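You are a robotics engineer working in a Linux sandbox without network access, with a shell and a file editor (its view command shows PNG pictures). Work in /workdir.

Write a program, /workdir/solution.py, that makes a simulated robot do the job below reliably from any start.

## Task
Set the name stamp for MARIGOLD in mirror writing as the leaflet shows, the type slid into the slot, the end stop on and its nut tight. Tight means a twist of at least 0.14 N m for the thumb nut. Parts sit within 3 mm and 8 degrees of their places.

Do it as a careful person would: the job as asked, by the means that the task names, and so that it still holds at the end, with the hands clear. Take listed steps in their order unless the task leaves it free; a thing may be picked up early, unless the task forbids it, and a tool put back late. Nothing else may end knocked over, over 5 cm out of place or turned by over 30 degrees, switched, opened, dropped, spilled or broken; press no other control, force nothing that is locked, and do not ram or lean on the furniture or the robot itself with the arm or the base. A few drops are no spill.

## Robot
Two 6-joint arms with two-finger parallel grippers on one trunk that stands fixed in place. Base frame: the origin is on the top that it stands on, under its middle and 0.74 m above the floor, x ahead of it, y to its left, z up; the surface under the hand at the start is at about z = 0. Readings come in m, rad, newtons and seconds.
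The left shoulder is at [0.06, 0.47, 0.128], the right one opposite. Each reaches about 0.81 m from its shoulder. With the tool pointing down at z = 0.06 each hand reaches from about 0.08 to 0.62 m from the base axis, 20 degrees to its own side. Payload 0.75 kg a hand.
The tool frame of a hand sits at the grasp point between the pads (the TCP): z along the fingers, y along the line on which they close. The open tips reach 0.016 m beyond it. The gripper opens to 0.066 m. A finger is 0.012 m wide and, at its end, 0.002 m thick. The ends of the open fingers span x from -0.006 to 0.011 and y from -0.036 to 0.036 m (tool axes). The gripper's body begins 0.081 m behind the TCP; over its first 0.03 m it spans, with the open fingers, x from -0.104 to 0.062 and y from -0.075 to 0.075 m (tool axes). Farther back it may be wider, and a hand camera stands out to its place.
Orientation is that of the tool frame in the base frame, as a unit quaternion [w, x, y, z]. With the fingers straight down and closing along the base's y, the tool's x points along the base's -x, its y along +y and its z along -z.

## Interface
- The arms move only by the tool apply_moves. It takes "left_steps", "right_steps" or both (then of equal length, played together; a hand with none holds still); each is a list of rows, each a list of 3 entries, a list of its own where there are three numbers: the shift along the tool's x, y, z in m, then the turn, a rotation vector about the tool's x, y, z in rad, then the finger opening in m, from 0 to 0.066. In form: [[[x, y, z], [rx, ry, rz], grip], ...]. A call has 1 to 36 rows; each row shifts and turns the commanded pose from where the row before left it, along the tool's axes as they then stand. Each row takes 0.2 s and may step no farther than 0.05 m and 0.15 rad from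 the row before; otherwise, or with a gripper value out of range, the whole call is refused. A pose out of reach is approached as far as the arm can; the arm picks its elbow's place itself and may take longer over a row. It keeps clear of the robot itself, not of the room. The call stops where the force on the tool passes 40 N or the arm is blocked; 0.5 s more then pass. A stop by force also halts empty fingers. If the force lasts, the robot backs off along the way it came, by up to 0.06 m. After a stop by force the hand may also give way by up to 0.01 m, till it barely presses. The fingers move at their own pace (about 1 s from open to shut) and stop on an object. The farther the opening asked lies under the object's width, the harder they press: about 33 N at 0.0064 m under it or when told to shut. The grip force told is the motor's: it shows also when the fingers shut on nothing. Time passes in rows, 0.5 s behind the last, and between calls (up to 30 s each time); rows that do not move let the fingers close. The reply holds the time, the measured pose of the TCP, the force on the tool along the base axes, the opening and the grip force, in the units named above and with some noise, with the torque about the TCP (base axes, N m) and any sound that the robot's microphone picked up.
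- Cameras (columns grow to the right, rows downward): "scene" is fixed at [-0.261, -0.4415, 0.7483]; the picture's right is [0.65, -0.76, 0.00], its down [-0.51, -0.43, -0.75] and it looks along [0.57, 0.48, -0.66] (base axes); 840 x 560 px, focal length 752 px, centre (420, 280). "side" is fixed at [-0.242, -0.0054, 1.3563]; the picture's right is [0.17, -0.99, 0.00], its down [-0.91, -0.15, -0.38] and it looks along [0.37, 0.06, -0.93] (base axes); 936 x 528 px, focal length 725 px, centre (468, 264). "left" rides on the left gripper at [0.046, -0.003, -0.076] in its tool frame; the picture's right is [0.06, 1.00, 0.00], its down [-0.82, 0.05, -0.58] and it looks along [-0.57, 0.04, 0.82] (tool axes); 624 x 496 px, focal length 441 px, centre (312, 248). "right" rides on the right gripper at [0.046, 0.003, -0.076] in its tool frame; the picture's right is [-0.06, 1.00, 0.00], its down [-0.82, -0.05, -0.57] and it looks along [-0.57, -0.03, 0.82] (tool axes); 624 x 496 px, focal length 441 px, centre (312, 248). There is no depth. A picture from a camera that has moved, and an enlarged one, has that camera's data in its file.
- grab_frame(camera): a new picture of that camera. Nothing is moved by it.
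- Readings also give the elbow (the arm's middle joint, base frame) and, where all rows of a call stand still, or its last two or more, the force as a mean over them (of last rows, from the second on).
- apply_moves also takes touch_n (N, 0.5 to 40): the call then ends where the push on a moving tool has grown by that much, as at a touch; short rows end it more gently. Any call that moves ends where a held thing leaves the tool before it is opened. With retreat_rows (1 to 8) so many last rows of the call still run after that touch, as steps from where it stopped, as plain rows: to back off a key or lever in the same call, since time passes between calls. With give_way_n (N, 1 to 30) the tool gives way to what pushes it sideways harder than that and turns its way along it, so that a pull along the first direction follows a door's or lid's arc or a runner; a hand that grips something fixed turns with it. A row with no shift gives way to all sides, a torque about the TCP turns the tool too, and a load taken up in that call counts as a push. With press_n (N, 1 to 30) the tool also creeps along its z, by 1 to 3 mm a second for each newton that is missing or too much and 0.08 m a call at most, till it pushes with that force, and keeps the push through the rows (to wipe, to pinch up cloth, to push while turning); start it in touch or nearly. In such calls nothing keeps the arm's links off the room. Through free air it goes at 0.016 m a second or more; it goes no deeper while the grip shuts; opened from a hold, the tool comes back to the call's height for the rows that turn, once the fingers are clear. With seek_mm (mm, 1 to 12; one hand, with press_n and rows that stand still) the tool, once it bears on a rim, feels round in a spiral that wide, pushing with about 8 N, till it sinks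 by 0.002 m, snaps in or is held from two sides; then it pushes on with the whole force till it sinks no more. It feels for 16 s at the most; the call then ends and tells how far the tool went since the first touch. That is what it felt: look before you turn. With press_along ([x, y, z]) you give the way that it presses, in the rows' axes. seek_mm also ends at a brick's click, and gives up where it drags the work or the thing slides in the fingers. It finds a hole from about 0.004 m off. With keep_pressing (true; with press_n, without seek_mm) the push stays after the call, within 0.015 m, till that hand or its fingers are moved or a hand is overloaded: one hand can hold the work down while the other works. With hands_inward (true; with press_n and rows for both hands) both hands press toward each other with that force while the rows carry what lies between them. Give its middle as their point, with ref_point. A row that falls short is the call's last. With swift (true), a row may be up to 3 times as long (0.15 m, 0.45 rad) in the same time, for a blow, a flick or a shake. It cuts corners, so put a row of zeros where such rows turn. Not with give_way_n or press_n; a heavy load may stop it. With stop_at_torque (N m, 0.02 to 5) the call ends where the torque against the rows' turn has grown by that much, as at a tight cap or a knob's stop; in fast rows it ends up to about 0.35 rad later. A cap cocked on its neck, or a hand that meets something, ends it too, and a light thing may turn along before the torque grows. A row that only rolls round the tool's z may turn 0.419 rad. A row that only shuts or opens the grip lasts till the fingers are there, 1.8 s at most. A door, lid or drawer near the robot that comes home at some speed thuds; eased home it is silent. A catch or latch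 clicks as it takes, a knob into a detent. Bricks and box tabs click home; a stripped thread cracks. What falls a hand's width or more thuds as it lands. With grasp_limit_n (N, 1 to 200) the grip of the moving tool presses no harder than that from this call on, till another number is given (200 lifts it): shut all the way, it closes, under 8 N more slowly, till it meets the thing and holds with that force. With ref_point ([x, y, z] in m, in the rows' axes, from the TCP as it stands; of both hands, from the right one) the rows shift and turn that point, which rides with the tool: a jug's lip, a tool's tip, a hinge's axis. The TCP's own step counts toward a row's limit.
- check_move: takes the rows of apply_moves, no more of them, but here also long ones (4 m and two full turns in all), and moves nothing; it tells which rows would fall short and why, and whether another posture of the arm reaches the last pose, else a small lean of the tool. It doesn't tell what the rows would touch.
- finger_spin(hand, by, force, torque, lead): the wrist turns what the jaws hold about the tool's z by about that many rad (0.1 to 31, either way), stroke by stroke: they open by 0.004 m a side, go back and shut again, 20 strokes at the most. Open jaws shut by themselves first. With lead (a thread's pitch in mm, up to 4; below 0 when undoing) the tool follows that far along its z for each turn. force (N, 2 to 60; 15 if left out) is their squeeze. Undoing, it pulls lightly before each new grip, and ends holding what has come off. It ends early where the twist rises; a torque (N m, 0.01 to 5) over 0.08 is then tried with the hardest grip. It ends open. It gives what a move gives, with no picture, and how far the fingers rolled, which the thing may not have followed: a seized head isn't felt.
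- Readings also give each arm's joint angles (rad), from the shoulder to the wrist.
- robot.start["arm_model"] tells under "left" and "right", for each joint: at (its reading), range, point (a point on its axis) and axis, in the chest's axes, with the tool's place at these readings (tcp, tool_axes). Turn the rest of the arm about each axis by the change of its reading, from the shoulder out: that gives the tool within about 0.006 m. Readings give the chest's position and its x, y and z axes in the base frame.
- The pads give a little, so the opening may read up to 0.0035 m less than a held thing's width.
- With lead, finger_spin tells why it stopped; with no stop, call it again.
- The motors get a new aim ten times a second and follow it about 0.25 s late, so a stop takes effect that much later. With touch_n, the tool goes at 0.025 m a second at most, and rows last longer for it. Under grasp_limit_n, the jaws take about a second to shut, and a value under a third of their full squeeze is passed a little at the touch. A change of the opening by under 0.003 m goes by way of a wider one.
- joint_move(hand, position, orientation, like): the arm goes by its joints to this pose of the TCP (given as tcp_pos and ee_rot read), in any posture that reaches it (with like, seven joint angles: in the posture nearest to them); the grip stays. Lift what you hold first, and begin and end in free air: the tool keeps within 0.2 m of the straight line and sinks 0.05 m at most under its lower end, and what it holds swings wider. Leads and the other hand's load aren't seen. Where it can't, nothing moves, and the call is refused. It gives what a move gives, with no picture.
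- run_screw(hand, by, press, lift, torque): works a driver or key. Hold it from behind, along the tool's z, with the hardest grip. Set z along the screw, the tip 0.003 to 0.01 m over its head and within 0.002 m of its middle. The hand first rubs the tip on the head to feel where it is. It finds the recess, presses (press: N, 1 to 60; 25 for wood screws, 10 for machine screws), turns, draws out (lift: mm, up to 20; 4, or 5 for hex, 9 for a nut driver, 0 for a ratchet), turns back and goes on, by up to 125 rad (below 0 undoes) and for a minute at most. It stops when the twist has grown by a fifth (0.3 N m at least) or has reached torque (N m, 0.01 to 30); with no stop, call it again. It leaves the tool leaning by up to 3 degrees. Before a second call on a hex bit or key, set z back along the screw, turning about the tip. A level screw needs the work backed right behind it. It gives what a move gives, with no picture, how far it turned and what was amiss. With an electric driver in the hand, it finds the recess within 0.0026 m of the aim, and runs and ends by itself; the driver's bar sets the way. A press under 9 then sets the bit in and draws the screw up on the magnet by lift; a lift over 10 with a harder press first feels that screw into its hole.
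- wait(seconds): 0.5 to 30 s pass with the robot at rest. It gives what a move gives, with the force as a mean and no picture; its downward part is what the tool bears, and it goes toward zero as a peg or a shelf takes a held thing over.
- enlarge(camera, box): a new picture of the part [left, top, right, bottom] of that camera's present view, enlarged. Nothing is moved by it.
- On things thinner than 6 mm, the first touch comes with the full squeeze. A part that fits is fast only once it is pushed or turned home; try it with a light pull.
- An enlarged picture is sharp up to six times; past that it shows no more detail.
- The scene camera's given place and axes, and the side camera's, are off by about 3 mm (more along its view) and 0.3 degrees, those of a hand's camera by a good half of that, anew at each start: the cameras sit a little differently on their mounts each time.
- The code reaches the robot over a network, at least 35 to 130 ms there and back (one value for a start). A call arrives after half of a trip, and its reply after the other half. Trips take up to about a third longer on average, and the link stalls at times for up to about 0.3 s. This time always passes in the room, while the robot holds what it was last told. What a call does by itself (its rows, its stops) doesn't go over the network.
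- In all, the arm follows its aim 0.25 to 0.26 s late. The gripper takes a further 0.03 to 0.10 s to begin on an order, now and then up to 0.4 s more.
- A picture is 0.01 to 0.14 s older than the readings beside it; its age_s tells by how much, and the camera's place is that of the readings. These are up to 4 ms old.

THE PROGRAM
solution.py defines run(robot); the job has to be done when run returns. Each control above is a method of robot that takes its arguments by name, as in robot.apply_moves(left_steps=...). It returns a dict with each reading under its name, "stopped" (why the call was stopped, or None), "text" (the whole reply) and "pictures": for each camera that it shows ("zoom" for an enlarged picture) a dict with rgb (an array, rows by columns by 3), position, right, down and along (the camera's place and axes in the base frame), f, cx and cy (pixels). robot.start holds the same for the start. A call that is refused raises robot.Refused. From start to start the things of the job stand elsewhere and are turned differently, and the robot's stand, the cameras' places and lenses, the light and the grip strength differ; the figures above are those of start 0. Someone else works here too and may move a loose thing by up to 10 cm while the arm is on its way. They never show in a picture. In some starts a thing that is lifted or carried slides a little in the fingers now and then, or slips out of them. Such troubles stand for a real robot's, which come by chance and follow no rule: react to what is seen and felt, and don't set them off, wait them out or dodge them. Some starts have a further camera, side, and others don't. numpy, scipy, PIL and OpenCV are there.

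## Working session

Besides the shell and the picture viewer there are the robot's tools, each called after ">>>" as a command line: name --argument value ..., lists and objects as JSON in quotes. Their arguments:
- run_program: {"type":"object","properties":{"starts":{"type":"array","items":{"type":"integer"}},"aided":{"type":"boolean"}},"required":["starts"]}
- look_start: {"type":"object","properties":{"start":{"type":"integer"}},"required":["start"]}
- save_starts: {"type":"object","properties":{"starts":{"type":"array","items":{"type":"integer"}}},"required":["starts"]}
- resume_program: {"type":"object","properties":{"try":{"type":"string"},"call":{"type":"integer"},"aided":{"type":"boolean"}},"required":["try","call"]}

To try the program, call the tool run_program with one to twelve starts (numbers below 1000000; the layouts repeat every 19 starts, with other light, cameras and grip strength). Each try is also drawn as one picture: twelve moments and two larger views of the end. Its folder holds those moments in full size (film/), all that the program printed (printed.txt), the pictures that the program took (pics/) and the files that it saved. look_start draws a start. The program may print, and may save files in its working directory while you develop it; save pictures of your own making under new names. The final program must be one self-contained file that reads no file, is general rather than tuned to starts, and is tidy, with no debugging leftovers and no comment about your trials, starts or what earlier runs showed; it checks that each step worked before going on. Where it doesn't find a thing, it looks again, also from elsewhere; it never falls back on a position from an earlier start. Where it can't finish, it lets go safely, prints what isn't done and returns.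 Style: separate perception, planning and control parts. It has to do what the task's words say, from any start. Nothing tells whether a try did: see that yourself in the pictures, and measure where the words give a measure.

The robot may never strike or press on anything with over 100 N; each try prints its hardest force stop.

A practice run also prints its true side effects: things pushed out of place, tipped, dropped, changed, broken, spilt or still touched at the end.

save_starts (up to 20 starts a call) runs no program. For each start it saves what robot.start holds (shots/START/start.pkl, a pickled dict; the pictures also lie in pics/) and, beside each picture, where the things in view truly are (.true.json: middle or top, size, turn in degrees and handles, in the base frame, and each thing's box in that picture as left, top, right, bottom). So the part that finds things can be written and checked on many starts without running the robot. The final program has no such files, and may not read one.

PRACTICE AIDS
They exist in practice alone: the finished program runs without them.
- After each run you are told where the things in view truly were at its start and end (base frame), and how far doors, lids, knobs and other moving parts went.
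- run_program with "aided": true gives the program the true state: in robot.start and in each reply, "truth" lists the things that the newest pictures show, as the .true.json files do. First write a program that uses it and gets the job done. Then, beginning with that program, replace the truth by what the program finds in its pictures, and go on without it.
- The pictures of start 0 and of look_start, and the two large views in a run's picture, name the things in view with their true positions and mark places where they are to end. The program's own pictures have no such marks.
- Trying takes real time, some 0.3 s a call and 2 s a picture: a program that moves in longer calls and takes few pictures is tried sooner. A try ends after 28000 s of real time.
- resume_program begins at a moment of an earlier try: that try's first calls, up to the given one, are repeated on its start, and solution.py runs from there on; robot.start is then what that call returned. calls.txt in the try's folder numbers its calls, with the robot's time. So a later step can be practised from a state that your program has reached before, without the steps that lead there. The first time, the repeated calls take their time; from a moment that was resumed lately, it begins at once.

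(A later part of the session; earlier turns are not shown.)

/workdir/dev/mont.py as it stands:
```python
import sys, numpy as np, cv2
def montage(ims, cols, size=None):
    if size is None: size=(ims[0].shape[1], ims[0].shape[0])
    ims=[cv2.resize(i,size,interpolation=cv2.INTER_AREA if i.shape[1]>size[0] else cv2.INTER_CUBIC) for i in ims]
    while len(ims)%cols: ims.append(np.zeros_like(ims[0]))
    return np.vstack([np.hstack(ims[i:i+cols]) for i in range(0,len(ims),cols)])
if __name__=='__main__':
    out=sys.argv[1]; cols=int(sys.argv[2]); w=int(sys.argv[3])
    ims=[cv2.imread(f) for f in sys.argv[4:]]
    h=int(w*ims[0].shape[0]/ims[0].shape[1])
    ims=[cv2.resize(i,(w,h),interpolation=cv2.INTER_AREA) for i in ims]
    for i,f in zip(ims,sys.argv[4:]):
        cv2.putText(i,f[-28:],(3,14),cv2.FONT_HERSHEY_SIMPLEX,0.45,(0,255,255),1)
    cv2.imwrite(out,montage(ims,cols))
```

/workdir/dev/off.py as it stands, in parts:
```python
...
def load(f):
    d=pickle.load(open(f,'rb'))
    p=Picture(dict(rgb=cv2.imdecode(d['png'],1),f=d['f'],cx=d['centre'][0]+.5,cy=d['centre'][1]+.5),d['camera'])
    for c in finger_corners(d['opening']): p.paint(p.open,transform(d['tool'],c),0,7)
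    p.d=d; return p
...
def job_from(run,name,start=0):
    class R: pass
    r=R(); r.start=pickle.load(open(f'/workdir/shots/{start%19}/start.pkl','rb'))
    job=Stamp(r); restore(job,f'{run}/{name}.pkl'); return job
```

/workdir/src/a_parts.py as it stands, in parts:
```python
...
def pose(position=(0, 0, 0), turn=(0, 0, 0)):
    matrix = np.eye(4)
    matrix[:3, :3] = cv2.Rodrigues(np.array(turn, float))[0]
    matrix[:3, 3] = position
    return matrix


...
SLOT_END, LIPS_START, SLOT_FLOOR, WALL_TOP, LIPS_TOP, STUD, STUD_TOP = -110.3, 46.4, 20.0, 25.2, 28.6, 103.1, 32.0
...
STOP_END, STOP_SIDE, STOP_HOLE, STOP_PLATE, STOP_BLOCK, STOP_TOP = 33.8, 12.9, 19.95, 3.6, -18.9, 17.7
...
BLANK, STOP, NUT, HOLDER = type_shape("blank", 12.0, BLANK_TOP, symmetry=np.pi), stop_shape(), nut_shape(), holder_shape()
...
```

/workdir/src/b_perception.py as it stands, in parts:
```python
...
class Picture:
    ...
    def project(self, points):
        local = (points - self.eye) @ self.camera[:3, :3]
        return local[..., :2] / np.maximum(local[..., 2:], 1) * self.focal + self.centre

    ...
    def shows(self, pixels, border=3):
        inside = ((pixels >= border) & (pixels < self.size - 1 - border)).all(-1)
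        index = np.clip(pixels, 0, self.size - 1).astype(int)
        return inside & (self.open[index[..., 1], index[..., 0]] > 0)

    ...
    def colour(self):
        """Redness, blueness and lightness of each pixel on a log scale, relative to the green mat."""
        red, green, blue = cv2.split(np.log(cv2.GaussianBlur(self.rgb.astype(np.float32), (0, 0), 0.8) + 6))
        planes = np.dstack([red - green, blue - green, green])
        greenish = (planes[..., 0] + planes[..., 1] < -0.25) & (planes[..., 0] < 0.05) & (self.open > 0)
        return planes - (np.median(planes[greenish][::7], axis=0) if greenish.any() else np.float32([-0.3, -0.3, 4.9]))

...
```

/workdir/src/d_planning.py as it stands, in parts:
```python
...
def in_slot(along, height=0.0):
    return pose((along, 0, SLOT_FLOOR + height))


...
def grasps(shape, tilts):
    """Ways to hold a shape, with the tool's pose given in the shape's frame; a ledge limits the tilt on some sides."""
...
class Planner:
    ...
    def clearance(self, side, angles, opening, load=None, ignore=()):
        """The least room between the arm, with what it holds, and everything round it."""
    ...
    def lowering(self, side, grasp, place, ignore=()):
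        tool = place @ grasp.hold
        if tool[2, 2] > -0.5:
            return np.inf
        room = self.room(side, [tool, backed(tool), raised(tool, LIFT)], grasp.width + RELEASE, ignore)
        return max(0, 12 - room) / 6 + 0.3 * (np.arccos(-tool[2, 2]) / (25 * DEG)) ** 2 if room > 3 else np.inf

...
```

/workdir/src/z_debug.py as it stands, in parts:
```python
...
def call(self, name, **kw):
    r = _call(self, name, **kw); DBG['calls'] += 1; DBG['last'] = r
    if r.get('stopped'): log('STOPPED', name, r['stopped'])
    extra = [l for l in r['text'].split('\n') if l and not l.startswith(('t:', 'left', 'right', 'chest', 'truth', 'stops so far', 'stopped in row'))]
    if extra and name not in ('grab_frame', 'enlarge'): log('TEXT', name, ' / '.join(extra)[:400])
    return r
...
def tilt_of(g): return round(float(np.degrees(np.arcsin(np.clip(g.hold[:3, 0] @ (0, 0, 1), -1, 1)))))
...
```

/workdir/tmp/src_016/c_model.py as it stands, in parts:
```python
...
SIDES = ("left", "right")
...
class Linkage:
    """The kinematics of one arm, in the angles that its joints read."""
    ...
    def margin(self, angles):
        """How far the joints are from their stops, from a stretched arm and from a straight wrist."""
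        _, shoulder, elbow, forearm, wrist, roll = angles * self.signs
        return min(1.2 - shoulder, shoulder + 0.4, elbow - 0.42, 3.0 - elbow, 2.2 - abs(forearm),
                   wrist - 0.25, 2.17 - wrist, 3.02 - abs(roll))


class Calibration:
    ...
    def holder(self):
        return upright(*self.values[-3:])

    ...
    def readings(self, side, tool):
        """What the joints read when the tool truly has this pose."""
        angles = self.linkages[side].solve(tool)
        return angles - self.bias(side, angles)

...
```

```bash
cd /workdir && echo ---10 && awk '/STEP put_stop/{f=1} f' runs/017_start10/log.txt | cut -c1-240 | head -70
```

```text
---10
[376] STEP put_stop
[376]   LOOK FOR end stop [337.6  21.   15.8] 700
[377] TEXT apply_moves head pan, tilt: [-0.04, 1.066]
[378]   inspect right [  65. -290.   10.] p133
[379] TEXT apply_moves head pan, tilt: [-0.04, 1.066]
[380]   inspect right [220. -20.  10.] p134
[381] TEXT apply_moves head pan, tilt: [-0.04, 1.066]
[382]   inspect right [ 250. -315.   10.] p135
[383] TEXT apply_moves head pan, tilt: [-0.04, 1.066]
[384]   inspect right [105.   0.  10.] p136
[385] TEXT apply_moves head pan, tilt: [-0.04, 1.066]
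[386]   inspect right [ 440. -120.   10.] p137
[387] TEXT apply_moves head pan, tilt: [-0.04, 1.066]
[388]   inspect right [ 120. -325.   10.] p138
[389] TEXT apply_moves head pan, tilt: [-0.04, 1.066]
[390]   inspect right [ 285. -160.   10.] p139
[391] TEXT apply_moves head pan, tilt: [-0.04, 1.066]
[392]   inspect right [   5. -120.   10.] p140
[393] TEXT apply_moves head pan, tilt: [-0.04, 1.066]
[394]   inspect right [465.   0.  10.] p141
[395] TEXT apply_moves head pan, tilt: [-0.04, 1.066]
[396]   inspect right [   5. -240.   10.] p142
[397] TEXT apply_moves head pan, tilt: [-0.04, 1.066]
[398]   inspect right [ 475. -375.   10.] p143
[399] TEXT apply_moves head pan, tilt: [-0.04, 1.066]
[400] TEXT apply_moves head pan, tilt: [-0.04, 1.066]
[401]   inspect left [ 65. 240.  10.] p144
[402] TEXT apply_moves head pan, tilt: [-0.04, 1.066]
[403]   inspect left [380. 220.  10.] p145
[404] TEXT apply_moves head pan, tilt: [-0.04, 1.066]
[405]   inspect left [340. 360.  10.] p146
[406] TEXT apply_moves head pan, tilt: [-0.04, 1.066]
[407]   inspect left [170. 360.  10.] p147
[408] TEXT apply_moves head pan, tilt: [-0.04, 1.066]
[409]   inspect left [440. 125.  10.] p148
[410] TEXT apply_moves head pan, tilt: [-0.04, 1.066]
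[411]   inspect left [ 75. 120.  10.] p149
[412] TEXT apply_moves head pan, tilt: [-0.04, 1.066]
[413]   inspect left [ 60. 335.  10.] p150
[414] TEXT apply_moves head pan, tilt: [-0.04, 1.066]
[415] TEXT apply_moves head pan, tilt: [-0.04, 1.066]
[416]   inspect right [384.3 -30.   10. ] p151
[417] TEXT apply_moves head pan, tilt: [-0.04, 1.066]
[418]   inspect right [384.3 -30.   10. ] p152
[419] TEXT apply_moves head pan, tilt: [-0.04, 1.066]
[420]   inspect right [384.3 -30.   10. ] p153
[420]     fallen? end stop ['p151', 'p152', 'p153'] at [384.3 -30.   10. ] leaning False 8s 0.42 [374.5 -20.4  31. ] up [0. 1. 0.] | 0.40 [368.3 -51.1  28.8] up [-0.3 -0.  -1. ] | 0.39 [369.6 -30.8  30. ] up [-0.3  0.  -1. ]
[421] TEXT apply_moves head pan, tilt: [-0.04, 1.066]
[422] TEXT apply_moves head pan, tilt: [-0.04, 1.066]
[423]   inspect left [337.4  21.   30. ] p154
[424] TEXT apply_moves head pan, tilt: [-0.04, 1.066]
[425]   inspect left [337.4  21.   30. ] p155
[426] TEXT apply_moves head pan, tilt: [-0.04, 1.066]
[427]   inspect left [337.4  21.   30. ] p156
[427]     fallen? end stop ['p154', 'p155', 'p156'] at [337.4  21.   30. ] leaning False 7s 0.53 [351.7  21.9  56.1] up [-0. -1.  0.] | 0.49 [348.5  13.2  46.9] up [-0.3 -0.  -1. ] | 0.47 [340.9  22.3  46.8] up [-0.3 -0.  -1. ]
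[428] TEXT apply_moves head pan, tilt: [-0.04, 1.066]
[429]   inspect left [484.5   3.1  10. ] p157
[430] TEXT apply_moves head pan, tilt: [-0.04, 1.066]
[431]   inspect left [484.5   3.1  10. ] p158
[432] TEXT apply_moves head pan, tilt: [-0.04, 1.066]
[433]   inspect left [484.5   3.1  10. ] p159
[433]     fallen? end stop ['p157', 'p158', 'p159'] at [484.5   3.1  10. ] leaning False 9s 0.51 [492.5  -3.5   9.5] up [0. 0. 1.] | 0.49 [490.3  -3.5  13.9] up [ 0. -1.  0.] | 0.49 [492.3  -4.    3.8] up [-0.3 -0.  -1. ]
[434] TEXT apply_moves head pan, tilt: [-0.04, 1.066]
[435] TEXT apply_moves head pan, tilt: [-0.04, 1.066]
[436]   inspect right [337.4 -34.   30. ] p160
[437] TEXT apply_moves head pan, tilt: [-0.04, 1.066]
[438]   inspect right [337.4 -34.   30. ] p161
[439] TEXT apply_moves head pan, tilt: [-0.04, 1.066]
[440]   inspect right [337.4 -34.   30. ] p162
[440]     fallen? end stop ['p160', 'p161', 'p162'] at [337.4 -34.   30. ] leaning False 8s 0.52 [364.3 -58.4  28.9] up [-0.3  0.  -1. ] | 0.52 [363.9 -52.9  28.9] up [-0.3 -0.  -1. ] | 0.43 [362.8 -55.8  34. ] up [ 0. -0.  1.]
```

```bash
cd /workdir && sed -i "s/'stopped in row'))\]/'stopped in row', 'head pan'))]/" src/z_debug.py; grep -v 'head pan' runs/017_start10/log.txt | awk '/STEP put_stop/{f=1} f' | grep -v inspect | cut -c1-200 | tail -60; grep prepared runs/017_start*/log.txt | cut -c1-150
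```

```text
[569]       take p211 end stop 0.90 1.00 [0.1 0.  0.8] [0.  0.1 0.4]
[571]       grip p212 end stop 0.88 1.00 [-0.   0.3  0. ] [ 0.4  0.4 -0.4]
[573]       grip p213 end stop 0.86 1.00 [0.2 0.  0.3] [ 0.1  0.1 -0.1]
[576]   put down [170.  60.   0.] -90
[583]   take end stop at [170.  60.   0.] -90 left tilt 0 x [-0. -1.] cross open 39 cost 0.9 goal [170. -60.]
[585]       take p216 end stop 0.82 0.97 [ 1.3 -0.2  0.6] [0.1 0.2 0.7]
[587]       grip p217 end stop 0.75 0.90 [-0.1 -0.3  1.1] [ 0.1  0.5 -0. ]
[589]       grip p218 end stop 0.74 0.85 [-0.3  0.6 -0.7] [ 0.2  0.3 -0. ]
[592]   put down [170. -60.   0.] -60
[599]   take end stop at [170. -60.   0.] -60 left tilt 0 x [-0. -1.] cross open 39 cost 0.3 goal [170.  60.]
[601]       take p221 end stop 0.83 0.98 [ 0.9 -0.7  0.8] [-0.   0.1 -0.1]
[603]       grip p222 end stop 0.75 0.90 [ 0.  -0.1  0.5] [-0.1  0.4  0. ]
[605]       grip p223 end stop 0.76 0.87 [-0.8  0.   0.2] [ 0.   0.3 -0.1]
[608]   put down [170.  60.   0.] -90
[615]   take end stop at [170.  60.   0.] -90 left tilt 0 x [-0. -1.] cross open 39 cost 0.9 goal [170. -60.]
[617]       take p226 end stop 0.81 0.98 [ 1.5 -0.4  0.8] [0.  0.1 0.2]
[619]       grip p227 end stop 0.76 0.89 [-0.6 -0.2  0.6] [0.2 0.6 0.3]
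[621]       grip p228 end stop 0.73 0.86 [ 0.   0.2 -0.2] [ 0.1  0.2 -0. ]
[624]   put down [170. -60.   0.] -60
[631]   take end stop at [170. -60.   0.] -60 left tilt 0 x [-0. -1.] cross open 39 cost 0.3 goal [170.  60.]
[633]       take p231 end stop 0.80 0.98 [ 1.7 -2.4  0.8] [-0.   0.1  0.8]
[635]       grip p232 end stop 0.75 0.90 [-0.1 -0.1  0.3] [-0.   0.4  0.1]
[637]       grip p233 end stop 0.80 0.86 [-0.5  0.3 -0.3] [ 0.   0.4 -0. ]
[640]   put down [170.  60.   0.] -90
[647]   take end stop at [170.  60.   0.] -90 left tilt 0 x [-0. -1.] cross open 39 cost 0.9 goal [170. -60.]
[649]       take p236 end stop 0.83 0.99 [ 0.9 -1.   0.8] [ 0.1  0.2 -0.5]
[651]       grip p237 end stop 0.76 0.89 [-0.1  0.2  0.6] [0.3 0.4 0.3]
[653]       grip p238 end stop 0.74 0.85 [-0.2 -0.6  0.4] [-0.1  0.2 -0.1]
[656]   put down [170. -60.   0.] -60
[663]   take end stop at [170. -60.   0.] -60 left tilt 0 x [-0. -1.] cross open 39 cost 0.3 goal [170.  60.]
[665]       take p241 end stop 0.81 0.97 [ 0.2 -1.9  0.3] [-0.   0.2 -0.5]
[667]       grip p242 end stop 0.80 0.90 [ 0.4 -1.1  2. ] [-0.2  0.4  0.2]
[669]       grip p243 end stop 0.80 0.86 [-0.5  0.8 -1. ] [0.2 0.5 0. ]
[673]   put down [170.  60.   0.] -90
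[680]   take end stop at [170.  60.   0.] -90 left tilt 0 x [-0. -1.] cross open 39 cost 0.9 goal [170. -60.]
[682]       take p246 end stop 0.83 0.95 [ 1.9 -0.2  0.3] [ 0.1  0.2 -0.3]
[684]       grip p247 end stop 0.77 0.89 [ 0.5 -0.2  0.8] [0.3 0.5 0.2]
[686]       grip p248 end stop 0.76 0.87 [-0.2  0.2  0. ] [0.  0.3 0. ]
[689]   put down [170. -60.   0.] -60
[696]   take end stop at [170. -60.   0.] -60 left tilt 0 x [-0. -1.] cross open 39 cost 0.3 goal [170.  60.]
[698]       take p251 end stop 0.81 0.99 [ 3.1 -2.2  1.2] [-0.1  0.1  0.3]
[700]       grip p252 end stop 0.79 0.90 [-0.3 -0.4  0.6] [0.1 0.5 0.2]
[702]       grip p253 end stop 0.80 0.86 [-0.2  0.   0.2] [-0.1  0.4 -0. ]
[707]       load p254 0.84 0.64 [ 0.9 -0.4 -1.6] [1.2 2.  0. ] 
[708]   put down [170.  60.   0.] -90
[715]   take end stop at [170.  60.   0.] -90 left tilt 0 x [-0. -1.] cross open 39 cost 0.9 goal [170. -60.]
[717]       take p256 end stop 0.84 0.98 [ 2.  -1.1  0.7] [ 0.   0.3 -0.1]
[719]       grip p257 end stop 0.76 0.90 [-0.7 -0.3  0.9] [0.2 0.4 0.1]
[721]       grip p258 end stop 0.78 0.85 [ 0.   0.2 -0.1] [0.1 0.4 0.1]
[724]   put down [170. -60.   0.] -60
[731]   take end stop at [170. -60.   0.] -60 left tilt 0 x [-0. -1.] cross open 39 cost 0.3 goal [170.  60.]
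[733]       take p261 end stop 0.81 1.00 [ 2.8 -3.9  1.2] [-0.1  0.1 -0.2]
[735]       grip p262 end stop 0.81 0.91 [-0.1  0.4  0.1] [0.1 0.5 0. ]
[737]       grip p263 end stop 0.79 0.87 [-0.5  0.   0.5] [0.  0.4 0. ]
[742]   put down [170.  60.   0.] -90
[749]   take end stop at [170.  60.   0.] -90 left tilt 0 x [-0. -1.] cross open 39 cost 0.9 goal [170. -60.]
[751]       take p266 end stop 0.82 0.98 [ 1.1 -1.8  1.2] [ 0.   0.2 -0.9]
[753]       grip p267 end stop 0.76 0.90 [-0.1 -0.1  0.2] [0.2 0.5 0.2]
[755]       grip p268 end stop 0.76 0.85 [ 0.   0.4 -0. ] [0.2 0.2 0.1]
[758]   put down [170. -60.   0.] -60
runs/017_start10/log.txt:[67] prepared 13 things A D E G I L M N O R blank blank thumb nut [337.6  21.  -90. ]
runs/017_start11/log.txt:[63] prepared 14 things A D E G I L M N O R blank blank end stop thumb nut [287.7  71.8 -89.9]
runs/017_start14/log.txt:[67] prepared 14 things A D E G I L M N O R blank blank end stop thumb nut [332.5 120.3 -90. ]
runs/017_start15/log.txt:[65] prepared 14 things A D E G I L M N O R blank blank end stop thumb nut [332.8  17.6 -90.3]
runs/017_start16/log.txt:[63] prepared 14 things A D E G I L M N O R blank blank end stop thumb nut [337.5 -35.5 -90.6]
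runs/017_start18/log.txt:[67] prepared 13 things A D E G I L M N O R blank end stop thumb nut [331.9  21.1 -90.2]
runs/017_start3/log.txt:[67] prepared 14 things A D E G I L M N O R blank blank end stop thumb nut [339.9  18.  -90.3]
runs/017_start4/log.txt:[67] prepared 14 things A D E G I L M N O R blank blank end stop thumb nut [338.6  69.3 -90.4]
runs/017_start5/log.txt:[63] prepared 13 things A E G I L L M N O R blank blank thumb nut [330.5 119.1 -90.1]
runs/017_start7/log.txt:[63] prepared 13 things A D E G I L M N O R blank end stop thumb nut [282.2  17.4 -89.9]
runs/017_start9/log.txt:[65] prepared 14 things A D E G I L M N O R blank blank end stop thumb nut [334.9  17.5 -90.6]
```

```bash
cd /workdir && python3 dev/mont.py tmp/m.png 3 560 runs/017_start3/p158.jpg runs/017_start3/p159.jpg runs/017_start3/p161.jpg runs/017_start3/p164.jpg runs/017_start3/p165.jpg runs/017_start3/p166.jpg; python3 dev/mont.py tmp/m2.png 3 560 runs/017_start10/p133.jpg runs/017_start10/p135.jpg runs/017_start10/p138.jpg; tail -25 runs/017_start7/calls.txt | cut -c1-200
```

```text
175 330.9 s apply_moves
176 331.1 s grab_frame
177 332.6 s apply_moves
178 333.6 s apply_moves
179 334.7 s apply_moves
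180 335.9 s apply_moves
181 336.9 s apply_moves
182 337.1 s grab_frame
183 338.4 s apply_moves
184 339.7 s apply_moves
185 340.8 s apply_moves
186 341.9 s apply_moves
187 343.0 s apply_moves
188 344.8 s apply_moves
189 345.0 s grab_frame
190 346.4 s apply_moves
191 347.5 s apply_moves
192 347.6 s grab_frame
193 349.2 s apply_moves
194 351.0 s apply_moves
195 352.8 s apply_moves
196 354.5 s apply_moves
197 355.5 s apply_moves
198 356.6 s apply_moves
199 361.1 s apply_moves
```

View /workdir/tmp/m.png

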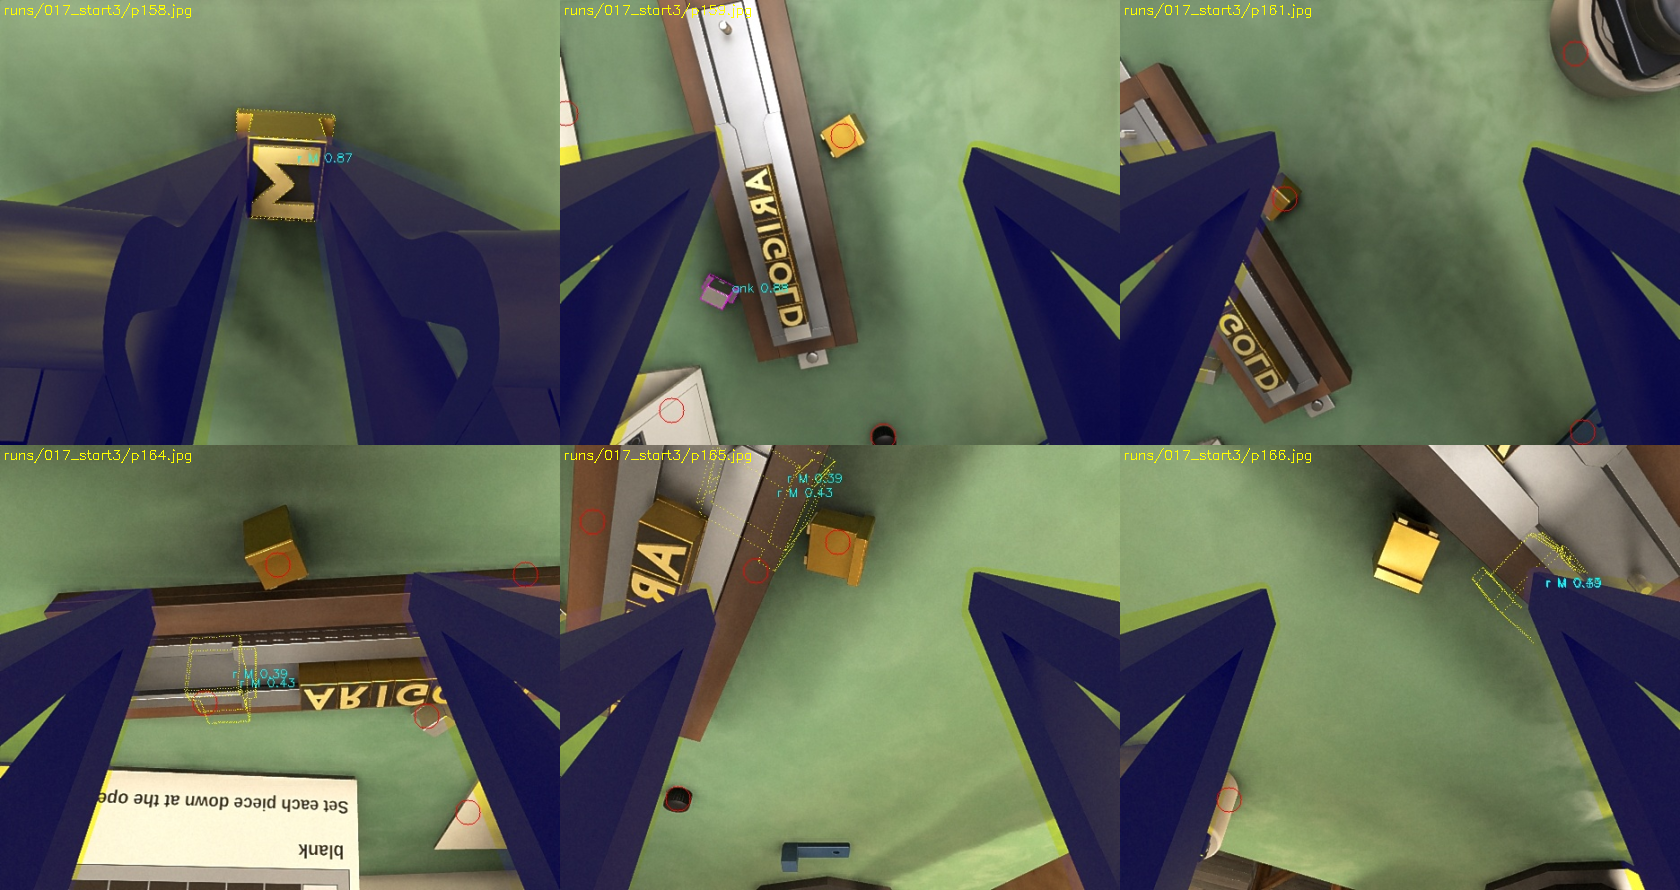

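View /workdir/tmp/m2.png

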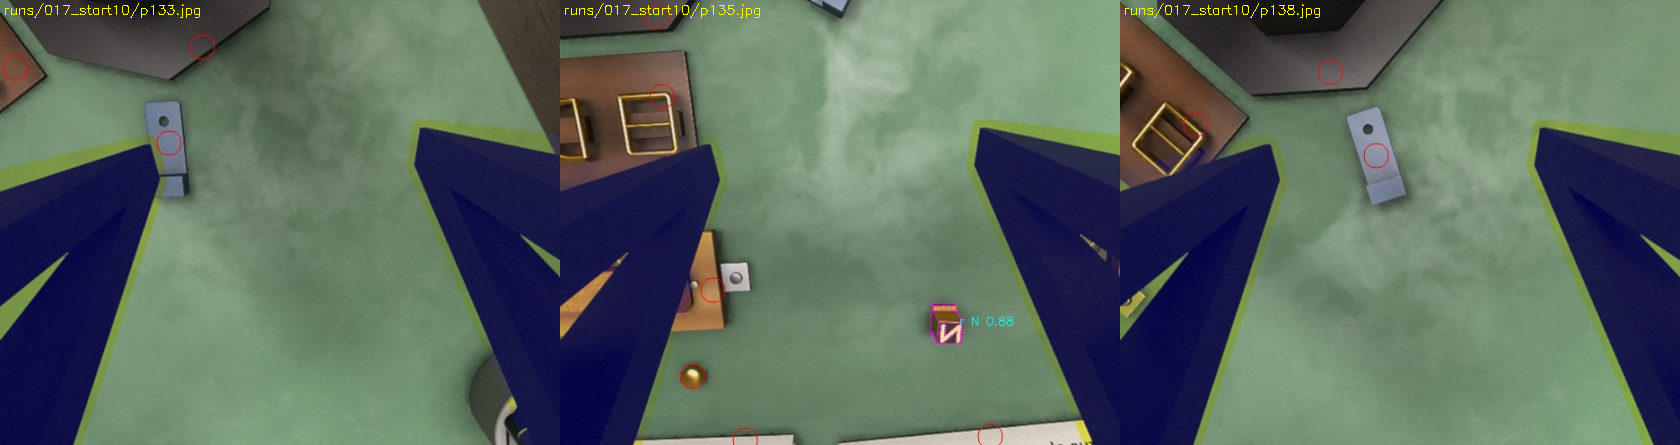

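```bash
cd /workdir && cat dev/off.py dev/fallen.py; ls runs/017_start7 | grep -v '^p[0-9]'; ls runs/017_start10 | grep -v '^p[0-9]'
```

```text
import sys,pickle,re,glob,time; sys.path.insert(0,'/workdir')
import solution as so
from solution import *
SHAPES={x.name:x for x in list(TYPE.values())+[BLANK,STOP,NUT]}
def load(f):
    d=pickle.load(open(f,'rb'))
    p=Picture(dict(rgb=cv2.imdecode(d['png'],1),f=d['f'],cx=d['centre'][0]+.5,cy=d['centre'][1]+.5),d['camera'])
    for c in finger_corners(d['opening']): p.paint(p.open,transform(d['tool'],c),0,7)
    p.d=d; return p
def draw(p,fits,scale=1,colour=(255,0,255),others=()):
    im=cv2.resize(p.rgb[...,::-1],None,fx=scale,fy=scale,interpolation=cv2.INTER_CUBIC)
    for f in fits:
        _,px,_=visible_edges(p,f.shape,f.pose,others)
        for u in px[p.shows(px)]: cv2.circle(im,tuple(int(x) for x in ((u+.5)*scale)),0 if scale<2 else 1,colour,-1)
    return im
def job_from(run,name,start=0):
    class R: pass
    r=R(); r.start=pickle.load(open(f'/workdir/shots/{start%19}/start.pkl','rb'))
    job=Stamp(r); restore(job,f'{run}/{name}.pkl'); return job
import sys; sys.path.insert(0,'/workdir/dev')
from off import *
def rest_turns(shape): return [about_z(y)@r for r in shape.rests for y in np.arange(0,360,10)*DEG]
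def test(run,state,pics,name,spot,reach=20,leaning=False):
    d=pickle.load(open(f'{run}/{state}.pkl','rb'))
    holder=Thing(HOLDER,upright(*d['values'][-3:])); fixed=[holder]+[Thing(SHAPES[n],p) for n,p in d['set']]
    loose=[Thing(SHAPES[n],p) for n,p in d['loose'] if n!=name]
    ps=[load(f'{run}/p{n:03d}.pkl') for n in pics]; shape=SHAPES[name]; t=time.time()
    res=so._ff(ps,shape,np.array(spot,float),reach,fixed+loose,fixed,leaning)
    print(run,name,f'{time.time()-t:.1f}s')
    for s,p in res: print(f'   {s:.2f}',transform(p,shape.middle),'up in shape',p[2,:3],'low',transform(p,shape.corners)[:,2].min().round(1))
    tiles=[]
    for p in ps:
        f=locate(p,shape,[res[0][1]],5,belief((3,3,3),(1,1,1)),fixed,.5); im=draw(p,[f],3); u=(p.project(transform(f.pose,shape.middle))*3).astype(int)
        im=np.pad(im,((200,200),(200,200),(0,0))); tiles.append(im[u[1]+60:u[1]+340,u[0]+60:u[0]+340])
    return tiles
if __name__=='__main__':
    rows=[test('runs/016_start4','at_set_type7',(108,109,110),'letter A',(310,-115,10)),
      test('runs/015_start0','at_put_stop',(131,132,133),'end stop',eval(sys.argv[1]),30),
      test('runs/016_start9','at_set_type9',(42,151,156),'blank',(190,36,10))]
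    cv2.imwrite('tmp/m.png',np.vstack([np.hstack(r) for r in rows]))
at_set_type0.pkl
at_set_type1.pkl
at_set_type2.pkl
calls.txt
end.pkl
film
film.png
lags.pkl
log.txt
pics
printed.txt
solution.py
state.pkl
at_put_stop.pkl
at_set_type0.pkl
at_set_type1.pkl
at_set_type2.pkl
at_set_type3.pkl
at_set_type4.pkl
at_set_type5.pkl
at_set_type6.pkl
at_set_type7.pkl
at_set_type8.pkl
at_set_type9.pkl
calls.txt
end.pkl
film
film.png
lags.pkl
log.txt
pics
printed.txt
solution.py
state.pkl
```

```bash
cd /workdir && cat > tmp/a1.py <<'E'
import sys; sys.path.insert(0,'/workdir/dev')
from off import *
np.set_printoptions(precision=2,suppress=True,linewidth=200)
for n in (60,61,62,63,64,65,66):
    d=pickle.load(open(f'runs/017_start7/p{n:03d}.pkl','rb')); L=Linkage(d['side']); print(n,d['call'],d['side'],d['angles']*L.signs,L.margin(d['angles']),d['tool'][:3,3])
d=pickle.load(open('runs/017_start7/end.pkl','rb')); print({k:v[0]*Linkage(k).signs for k,v in d['arms'].items()}, d['values'][:6], d['values'][18:24])
print('--3')
d=pickle.load(open('runs/017_start3/p164.fallen','rb'))
for n,p in d['known']: print(n,p[:3,3],p[2,:3])
print(d['n'])
print('--10')
job=job_from('runs/017_start10','end',10)
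print(job.scene.backdrop)
for t in job.scene.loose+job.scene.set: print(t.shape.name,t.middle)
place=in_slot(STUD-STOP_HOLE)
for side in SIDES:
  for g in grasps(STOP,range(-20,21,5)):
    if g.hold[0,0]<0 and not g.crosswise:
        tool=job.scene.holder.pose@place@g.hold
        a=job.calibration.readings(side,tool)
        print(side,tilt_of(g),job.planner.lowering(side,g,job.scene.holder.pose@place,job.scene.fixed),a*Linkage(side).signs,Linkage(side).margin(a),job.planner.clearance(side,a,37,ignore=job.scene.fixed))
E
python3 tmp/a1.py
```

```text
60 165 left [-1.39  0.34  1.83  0.05  0.97 -0.04] 0.722 [138.79  78.19  27.55]
61 168 left [-1.19  0.99  0.51  0.05  1.66  0.37] 0.09300000000000003 [281.59 -60.17  70.52]
62 170 left [-1.19  0.99  0.56  0.05  1.61  0.37] 0.14499999999999996 [281.81 -61.73  57.24]
63 176 left [-1.19  0.98  0.57  0.06  1.61  0.37] 0.15099999999999997 [283.03 -59.    59.53]
64 182 left [-1.19  1.02  0.48  0.06  1.66  0.37] 0.062 [283.92 -64.1   61.68]
65 189 left [-1.2   0.98  0.6   0.07  1.57  0.37] 0.184 [282.61 -61.82  47.26]
66 192 left [-1.2   0.99  0.57  0.07  1.59  0.37] 0.14899999999999997 [282.82 -62.89  53.1 ]
{'left': array([-1.2 ,  0.97,  0.54,  0.07,  1.6 ,  0.37]), 'right': array([ 0.34, -0.29,  1.85, -0.  ,  1.56,  0.34])} [-0.02 -0.01 -0.    0.06  0.02 -0.02] [ 0.01 -0.02  0.02 -0.02  0.    0.02]
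--3
holder [340.25  18.17   0.  ] [0.   0.   0.77]
blank [340.81  21.31  15.8 ] [-0.   -0.01  0.77]
letter D [340.84  20.88  14.87] [-0.    0.    0.77]
letter L [340.64  20.39  16.36] [-0.   -0.01  0.77]
letter O [340.63  19.9   14.71] [-0.   -0.    0.77]
letter G [340.53  19.36  15.61] [ 0.   -0.    0.77]
letter I [340.44  18.93  15.06] [-0.   -0.    0.77]
letter R [340.39  18.53  15.34] [-0.01  0.    0.77]
letter A [340.27  18.    14.9 ] [-0.01 -0.    0.77]
letter E [395.98 277.2    0.02] [-0.  0.  1.]
letter N [ 394.11 -241.71   -0.05] [-0. -0.  1.]
9
--10
[505. 505. 505. 505. 505. 505. 505. 505. 505. 505. 505. 505. 505. 505. 505. 505. 505. 505. 505. 505. 505. 510. 525. 640. 640. 640. 640. 640. 640. 640. 640. 515. 515. 515. 515. 515. 515. 515. 515.
 515. 515. 510. 510. 510. 510. 510. 510. 510. 510. 510. 510. 510. 510. 505. 505. 505. 505. 505. 505. 505. 505. 505. 505. 505. 505. 505. 500. 500. 500. 500. 500. 500. 500. 495. 495. 495. 495. 495.
 495. 495. 495. 495. 495. 495. 495. 495. 495. 495. 490. 490. 490. 490. 490. 490. 490. 490. 490. 490. 490. 490. 490. 490. 495. 640. 640. 640. 640. 640. 640. 640. 640. 640. 640. 640. 640. 640. 640.
 640. 640. 640. 640. 640. 640. 640. 640. 640. 640. 485. 485. 480. 480. 480. 480. 480. 480. 475. 475. 475. 475. 475. 475. 475. 475. 470. 470. 470. 470. 470. 470. 470. 470. 465. 465. 465. 465. 465.
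 465. 465. 465. 465. 460. 460. 460. 460. 460. 455. 455. 455. 455. 455. 455. 455. 450. 450. 450. 450. 450. 450. 450. 450. 445. 445. 445. 445. 445. 445. 445. 440. 440. 440. 440. 440. 440. 440. 435.
 435. 435. 435. 435. 435. 435. 435. 435. 435.]
letter E [391.31 279.99  12.05]
letter N [ 393.11 -239.62   11.92]
thumb nut [412.32 -84.08   6.29]
end stop [188.75   2.42   9.  ]
end stop [170.   -60.     8.85]
blank [  3584.11 896122.1       0.27]
letter D [  3127.78 770189.65      0.27]
letter L [  2637.17 634796.83      0.29]
letter O [  2124.75 493386.95      0.27]
letter G [  1546.88 333915.12      0.29]
letter I [  1110.45 213473.71      0.27]
letter R [  687.82 96844.17     0.29]
letter A [   148.37 -52025.81      0.27]
letter M [   -459.   -219640.18       0.27]
blank [   -950.84 -355372.9        0.26]
left -20 0.19199999999999987 [-0.99  0.65  1.23 -0.26  0.98  0.66] 0.5452541476975615 37.85026084012367
left -15 0.10799999999999994 [-1.01  0.71  1.12 -0.18  1.1   0.6 ] 0.4936900063744365 38.14985003510646
left -10 0.048000000000000126 [-1.03  0.77  0.99 -0.13  1.24  0.55] 0.4309145201244621 38.440623575299234
left -5 0.01199999999999996 [-1.05  0.85  0.84 -0.08  1.39  0.51] 0.35311545802612043 38.72038872815334
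left 0 inf [-1.06  0.95  0.64 -0.03  1.56  0.49] 0.21725682112243 38.987070883418085
left 5 inf [-1.08  1.18  0.2   0.01  1.85  0.48] -0.22351576777401938 38.453209827615865
left 10 inf [-1.09  1.19  0.2   0.05  1.92  0.48] -0.22360778628137826 35.33263876341083
left 15 inf [-1.1   1.2   0.2   0.09  1.99  0.48] -0.2236977324854954 32.61892509051096
left 20 inf [-1.12  1.21  0.2   0.13  2.06  0.49] -0.2237852855078867 30.39653616542539
right -20 inf [ 1.06  0.93  0.72 -0.16  1.81  2.65] 0.2672799970898363 37.84536719571813
right -15 0.10799999999999994 [ 1.05  0.84  0.88 -0.12  1.67  2.65] 0.3606776855731004 38.146588564729285
right -10 0.048000000000000126 [ 1.03  0.76  1.01 -0.08  1.53  2.64] 0.38380621311278906 38.43905343140105
right -5 0.01199999999999996 [ 1.01  0.69  1.13 -0.04  1.41  2.62] 0.4033491274127665 38.72056406997264
right 0 0.0 [0.99 0.63 1.24 0.01 1.29 2.59] 0.43271853718802866 38.989015781141866
right 5 0.01199999999999996 [0.97 0.58 1.34 0.06 1.17 2.55] 0.47316123196762216 38.7197610271333
right 10 0.048000000000000126 [0.95 0.53 1.43 0.13 1.06 2.49] 0.5269012245042042 38.437272974715576
right 15 0.10799999999999994 [0.93 0.49 1.51 0.2  0.95 2.42] 0.5973010961262424 38.144080279875595
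right 20 0.19199999999999987 [0.91 0.46 1.59 0.3  0.85 2.33] 0.5983758802870914 37.84254016791637
```

```bash
cd /workdir && grep -v 'head pan' runs/017_start5/log.txt | grep -v 'grip p' | head -50 | cut -c1-200; cat > tmp/a2.py <<'E'
import sys; sys.path.insert(0,'/workdir/dev')
from off import *
np.set_printoptions(precision=2,suppress=True,linewidth=200)
import json
# colour of the stop in survey pictures, all runs of 016/017
for run,pos in (('017_start10',(133,-331)),('017_start5',(141,-192)),('017_start3',(144,306)),('017_start4',(61,-157)),('017_start7',(151,-187)),('017_start9',(404,216)),('017_start11',(369,32)),('017_start14',(309,-216)),('017_start15',(219,-27)),('017_start16',(389,145)),('017_start18',(241,-193))):
    out=[]
    for n in range(4,36):
        p=load(f'runs/{run}/p{n:03d}.pkl'); u=p.project(np.array([*pos,4.]))
        if not p.shows(u[None],20)[0]: continue
        c=p.colour[int(u[1])-3:int(u[1])+4,int(u[0])-3:int(u[0])+4].reshape(-1,3); m=np.median(c,0)
        out.append(f'{n}:{m[0]:.2f},{m[1]:.2f},{m[2]:.1f}')
    print(run,' '.join(out))
E
python3 tmp/a2.py
```

```text
[63] prepared 13 things A E G I L L M N O R blank blank thumb nut [330.5 119.1 -90.1]
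[63] STEP set_type 0
[63]   take blank at [208.9 166.3  -0. ] 106 left tilt 0 x [ 1. -0.]  open 42 cost 0.0 goal [0. 0.]
[67]       take p030 blank 0.92 1.00 [ 0.6  1.2 -0.6] [ 0.1 -0.  -0.6]
[80]     lowered [-0.4 -0.2  0.1] [ 0.2 -0.2  0.1]
[83]       note_last p037 blank 0.93 0.95 [0.1 0.1 0.2] [ 0.6 -0.3 -0.1]
[91]       note_last p038 blank 0.95 1.00 [ 1.  -0.3  0.8] [ 0.8 -0.   0.1]
[91]     slid left home -104.3 off [ 0.4 -0.3  0.6] [-0.   0.4 -0. ]
[91] STEP set_type 1
[91]   LOOK FOR letter D [330.5 119.1  15.8] 700
[93]   inspect left [ 65. 120.  10.] p039
[95]   inspect left [195.   0.  10.] p040
[97]   inspect left [400. 345.  10.] p041
[99]   inspect left [395.   0.  10.] p042
[101]   inspect left [ 65. 295.  10.] p043
[103]   inspect left [305. 245.  10.] p044
[105]   inspect left [400. 445.  10.] p045
[107]   inspect left [275.   0.  10.] p046
[109]   inspect left [180. 445.  10.] p047
[111]   inspect left [ 15. 205.  10.] p048
[113]   inspect left [465. 195.  10.] p049
[115]   inspect left [155. 365.  10.] p050
[117]   inspect left [450.  30.  10.] p051
[120]   inspect right [  65. -220.   10.] p052
[122]   inspect right [ 390. -220.   10.] p053
[124]   inspect right [ 415. -115.   10.] p054
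[126]   inspect right [  95. -140.   10.] p055
[128]   inspect right [ 300. -225.   10.] p056
[130]   inspect right [ 40. -45.  10.] p057
[132]   inspect right [ 227.5 -105.8   12. ] p058
[134]   inspect right [ 227.5 -105.8   12. ] p059
[136]   inspect right [ 227.5 -105.8   12. ] p060
[136]     fallen? letter D ['p058', 'p059', 'p060'] at [ 227.5 -105.8   12. ] leaning False 3s 0.95 [ 227.  -106.1   12.1] up [-0.  0.  1.] | 0.84 [ 227.  -106.1   12.2] up [ 0. -0.  1.] | 0.60 [ 226.
[136]   now known [(array([ 227.4, -106.4,   11.9]), array([-0.,  0.,  1.])), (array([ 227. , -106.1,   12.1]), array([-0.,  0.,  1.]))]
[136]   take letter D at [ 227.  -106.1    0. ] 171 left tilt 10 x [-1.  0.]  open 42 cost 0.6 goal [0. 0.]
[139]       take p061 letter D 0.93 1.00 [ 0.6 -0.6 -1.8] [ 0.2 -0.3  0. ]
[156]     lowered [-0.6  0.4 -0.9] [-0.   0.3  0.9]
[159]       note_last p069 letter D 0.89 0.96 [-0.   0.1  0.3] [ 0.5  0.3 -0.2]
[167]       note_last p070 letter D 0.92 1.00 [ 0.1  0.3 -2.3] [2.5 0.9 1.4]
[167]     slid left home -89.8 off [ 3.1 -0.4 -0.2] [-0.6  1.2  1.2]
[169]       note_last p071 letter D 0.92 1.00 [-0.5 -0.  -0.2] [-1.5 -1.4 -1.5]
[181]       note_last p074 letter D 0.95 1.00 [-0.1 -0.3 -0.2] [0.2 1.1 0.2]
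[181]     slid left home -89.8 off [ 0.6 -0.5 -0.2] [-0.4 -0.6  0.3]
[181] STEP set_type 2
[181]   take letter L at [390.4 185.6  -0. ] 156 left tilt -5 x [ 1. -0.]  open 29 cost 2.9 goal [0. 0.]
[183]       take p075 letter L 0.94 1.00 [-0.1  1.2 -0.4] [ 0.2  0.  -0.4]
[205]     lowered [-0.3 -0.1 -0.4] [-0.2  0.   0.4]
[208]       note_last p084 letter L 0.92 1.00 [ 0.  -0.5 -0.1] [-0.1  0.4 -0.7]
[216]       note_last p085 letter L 0.95 1.00 [-0.7 -0.2  0.2] [ 1.1  1.7 -0.1]
[216]     slid left home -74.1 off [ 0.4 -0.6  0.7] [-0.7  0.5 -0.1]
017_start10 6:-0.08,0.28,-0.8 26:0.10,0.38,0.1 29:0.15,0.32,0.2 32:-0.19,0.56,-0.5
017_start5 6:0.03,0.44,-0.2 25:0.09,0.39,-0.1 26:-0.03,0.46,-0.3 27:0.11,0.37,-0.1
017_start3 10:0.08,0.37,-0.5 12:0.05,0.41,-0.1 17:0.09,0.37,-0.1 25:-0.11,0.52,-0.6
017_start4 26:0.01,0.42,-0.2 29:0.07,0.37,0.1 30:-0.18,0.56,-0.5
017_start7 6:-0.01,0.49,-0.2 26:-0.08,0.51,-0.4 27:-0.01,0.47,-0.3 28:0.03,0.44,-0.4
017_start9 11:0.03,0.44,-0.4 14:0.14,0.34,-0.0 16:-0.03,0.48,-0.8 18:-0.12,0.54,-0.4 23:-0.10,0.52,-0.4 24:-0.05,0.49,-0.3 31:-0.01,0.46,-0.3 32:0.02,0.44,-0.2 33:0.05,0.42,-0.1 34:0.05,0.42,-0.1
017_start11 5:0.05,0.45,-0.1 6:-0.19,0.58,-0.6 14:0.11,0.38,0.1 16:-0.06,0.53,-0.9 17:-0.08,0.54,-0.5 18:-0.12,0.55,-0.9 20:-0.12,0.56,-0.4
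017_start14 6:0.05,0.41,-0.3 7:0.06,0.40,-0.2 27:0.03,0.44,-0.2 28:0.13,0.33,0.1 30:0.12,0.36,-0.1 31:0.07,0.39,-0.2
017_start15 8:-0.04,0.50,-0.3 15:-0.05,0.51,-0.3 25:-0.02,0.51,-0.3
017_start16 9:0.13,0.36,0.0 12:-0.11,0.53,-0.5 13:-0.02,0.48,-0.2 15:-0.20,0.57,-0.4 16:-0.18,0.57,-0.5 21:-0.14,0.57,-0.6 22:-0.13,0.56,-0.4
017_start18 6:0.13,0.34,0.2 7:0.04,0.44,-0.1 13:-0.17,0.56,-0.5 20:-0.02,0.47,-0.2 26:0.03,0.42,-0.2 27:0.02,0.43,-0.2 28:0.09,0.40,-0.1 29:-0.01,0.45,-0.3 30:-0.11,0.52,-0.5
```

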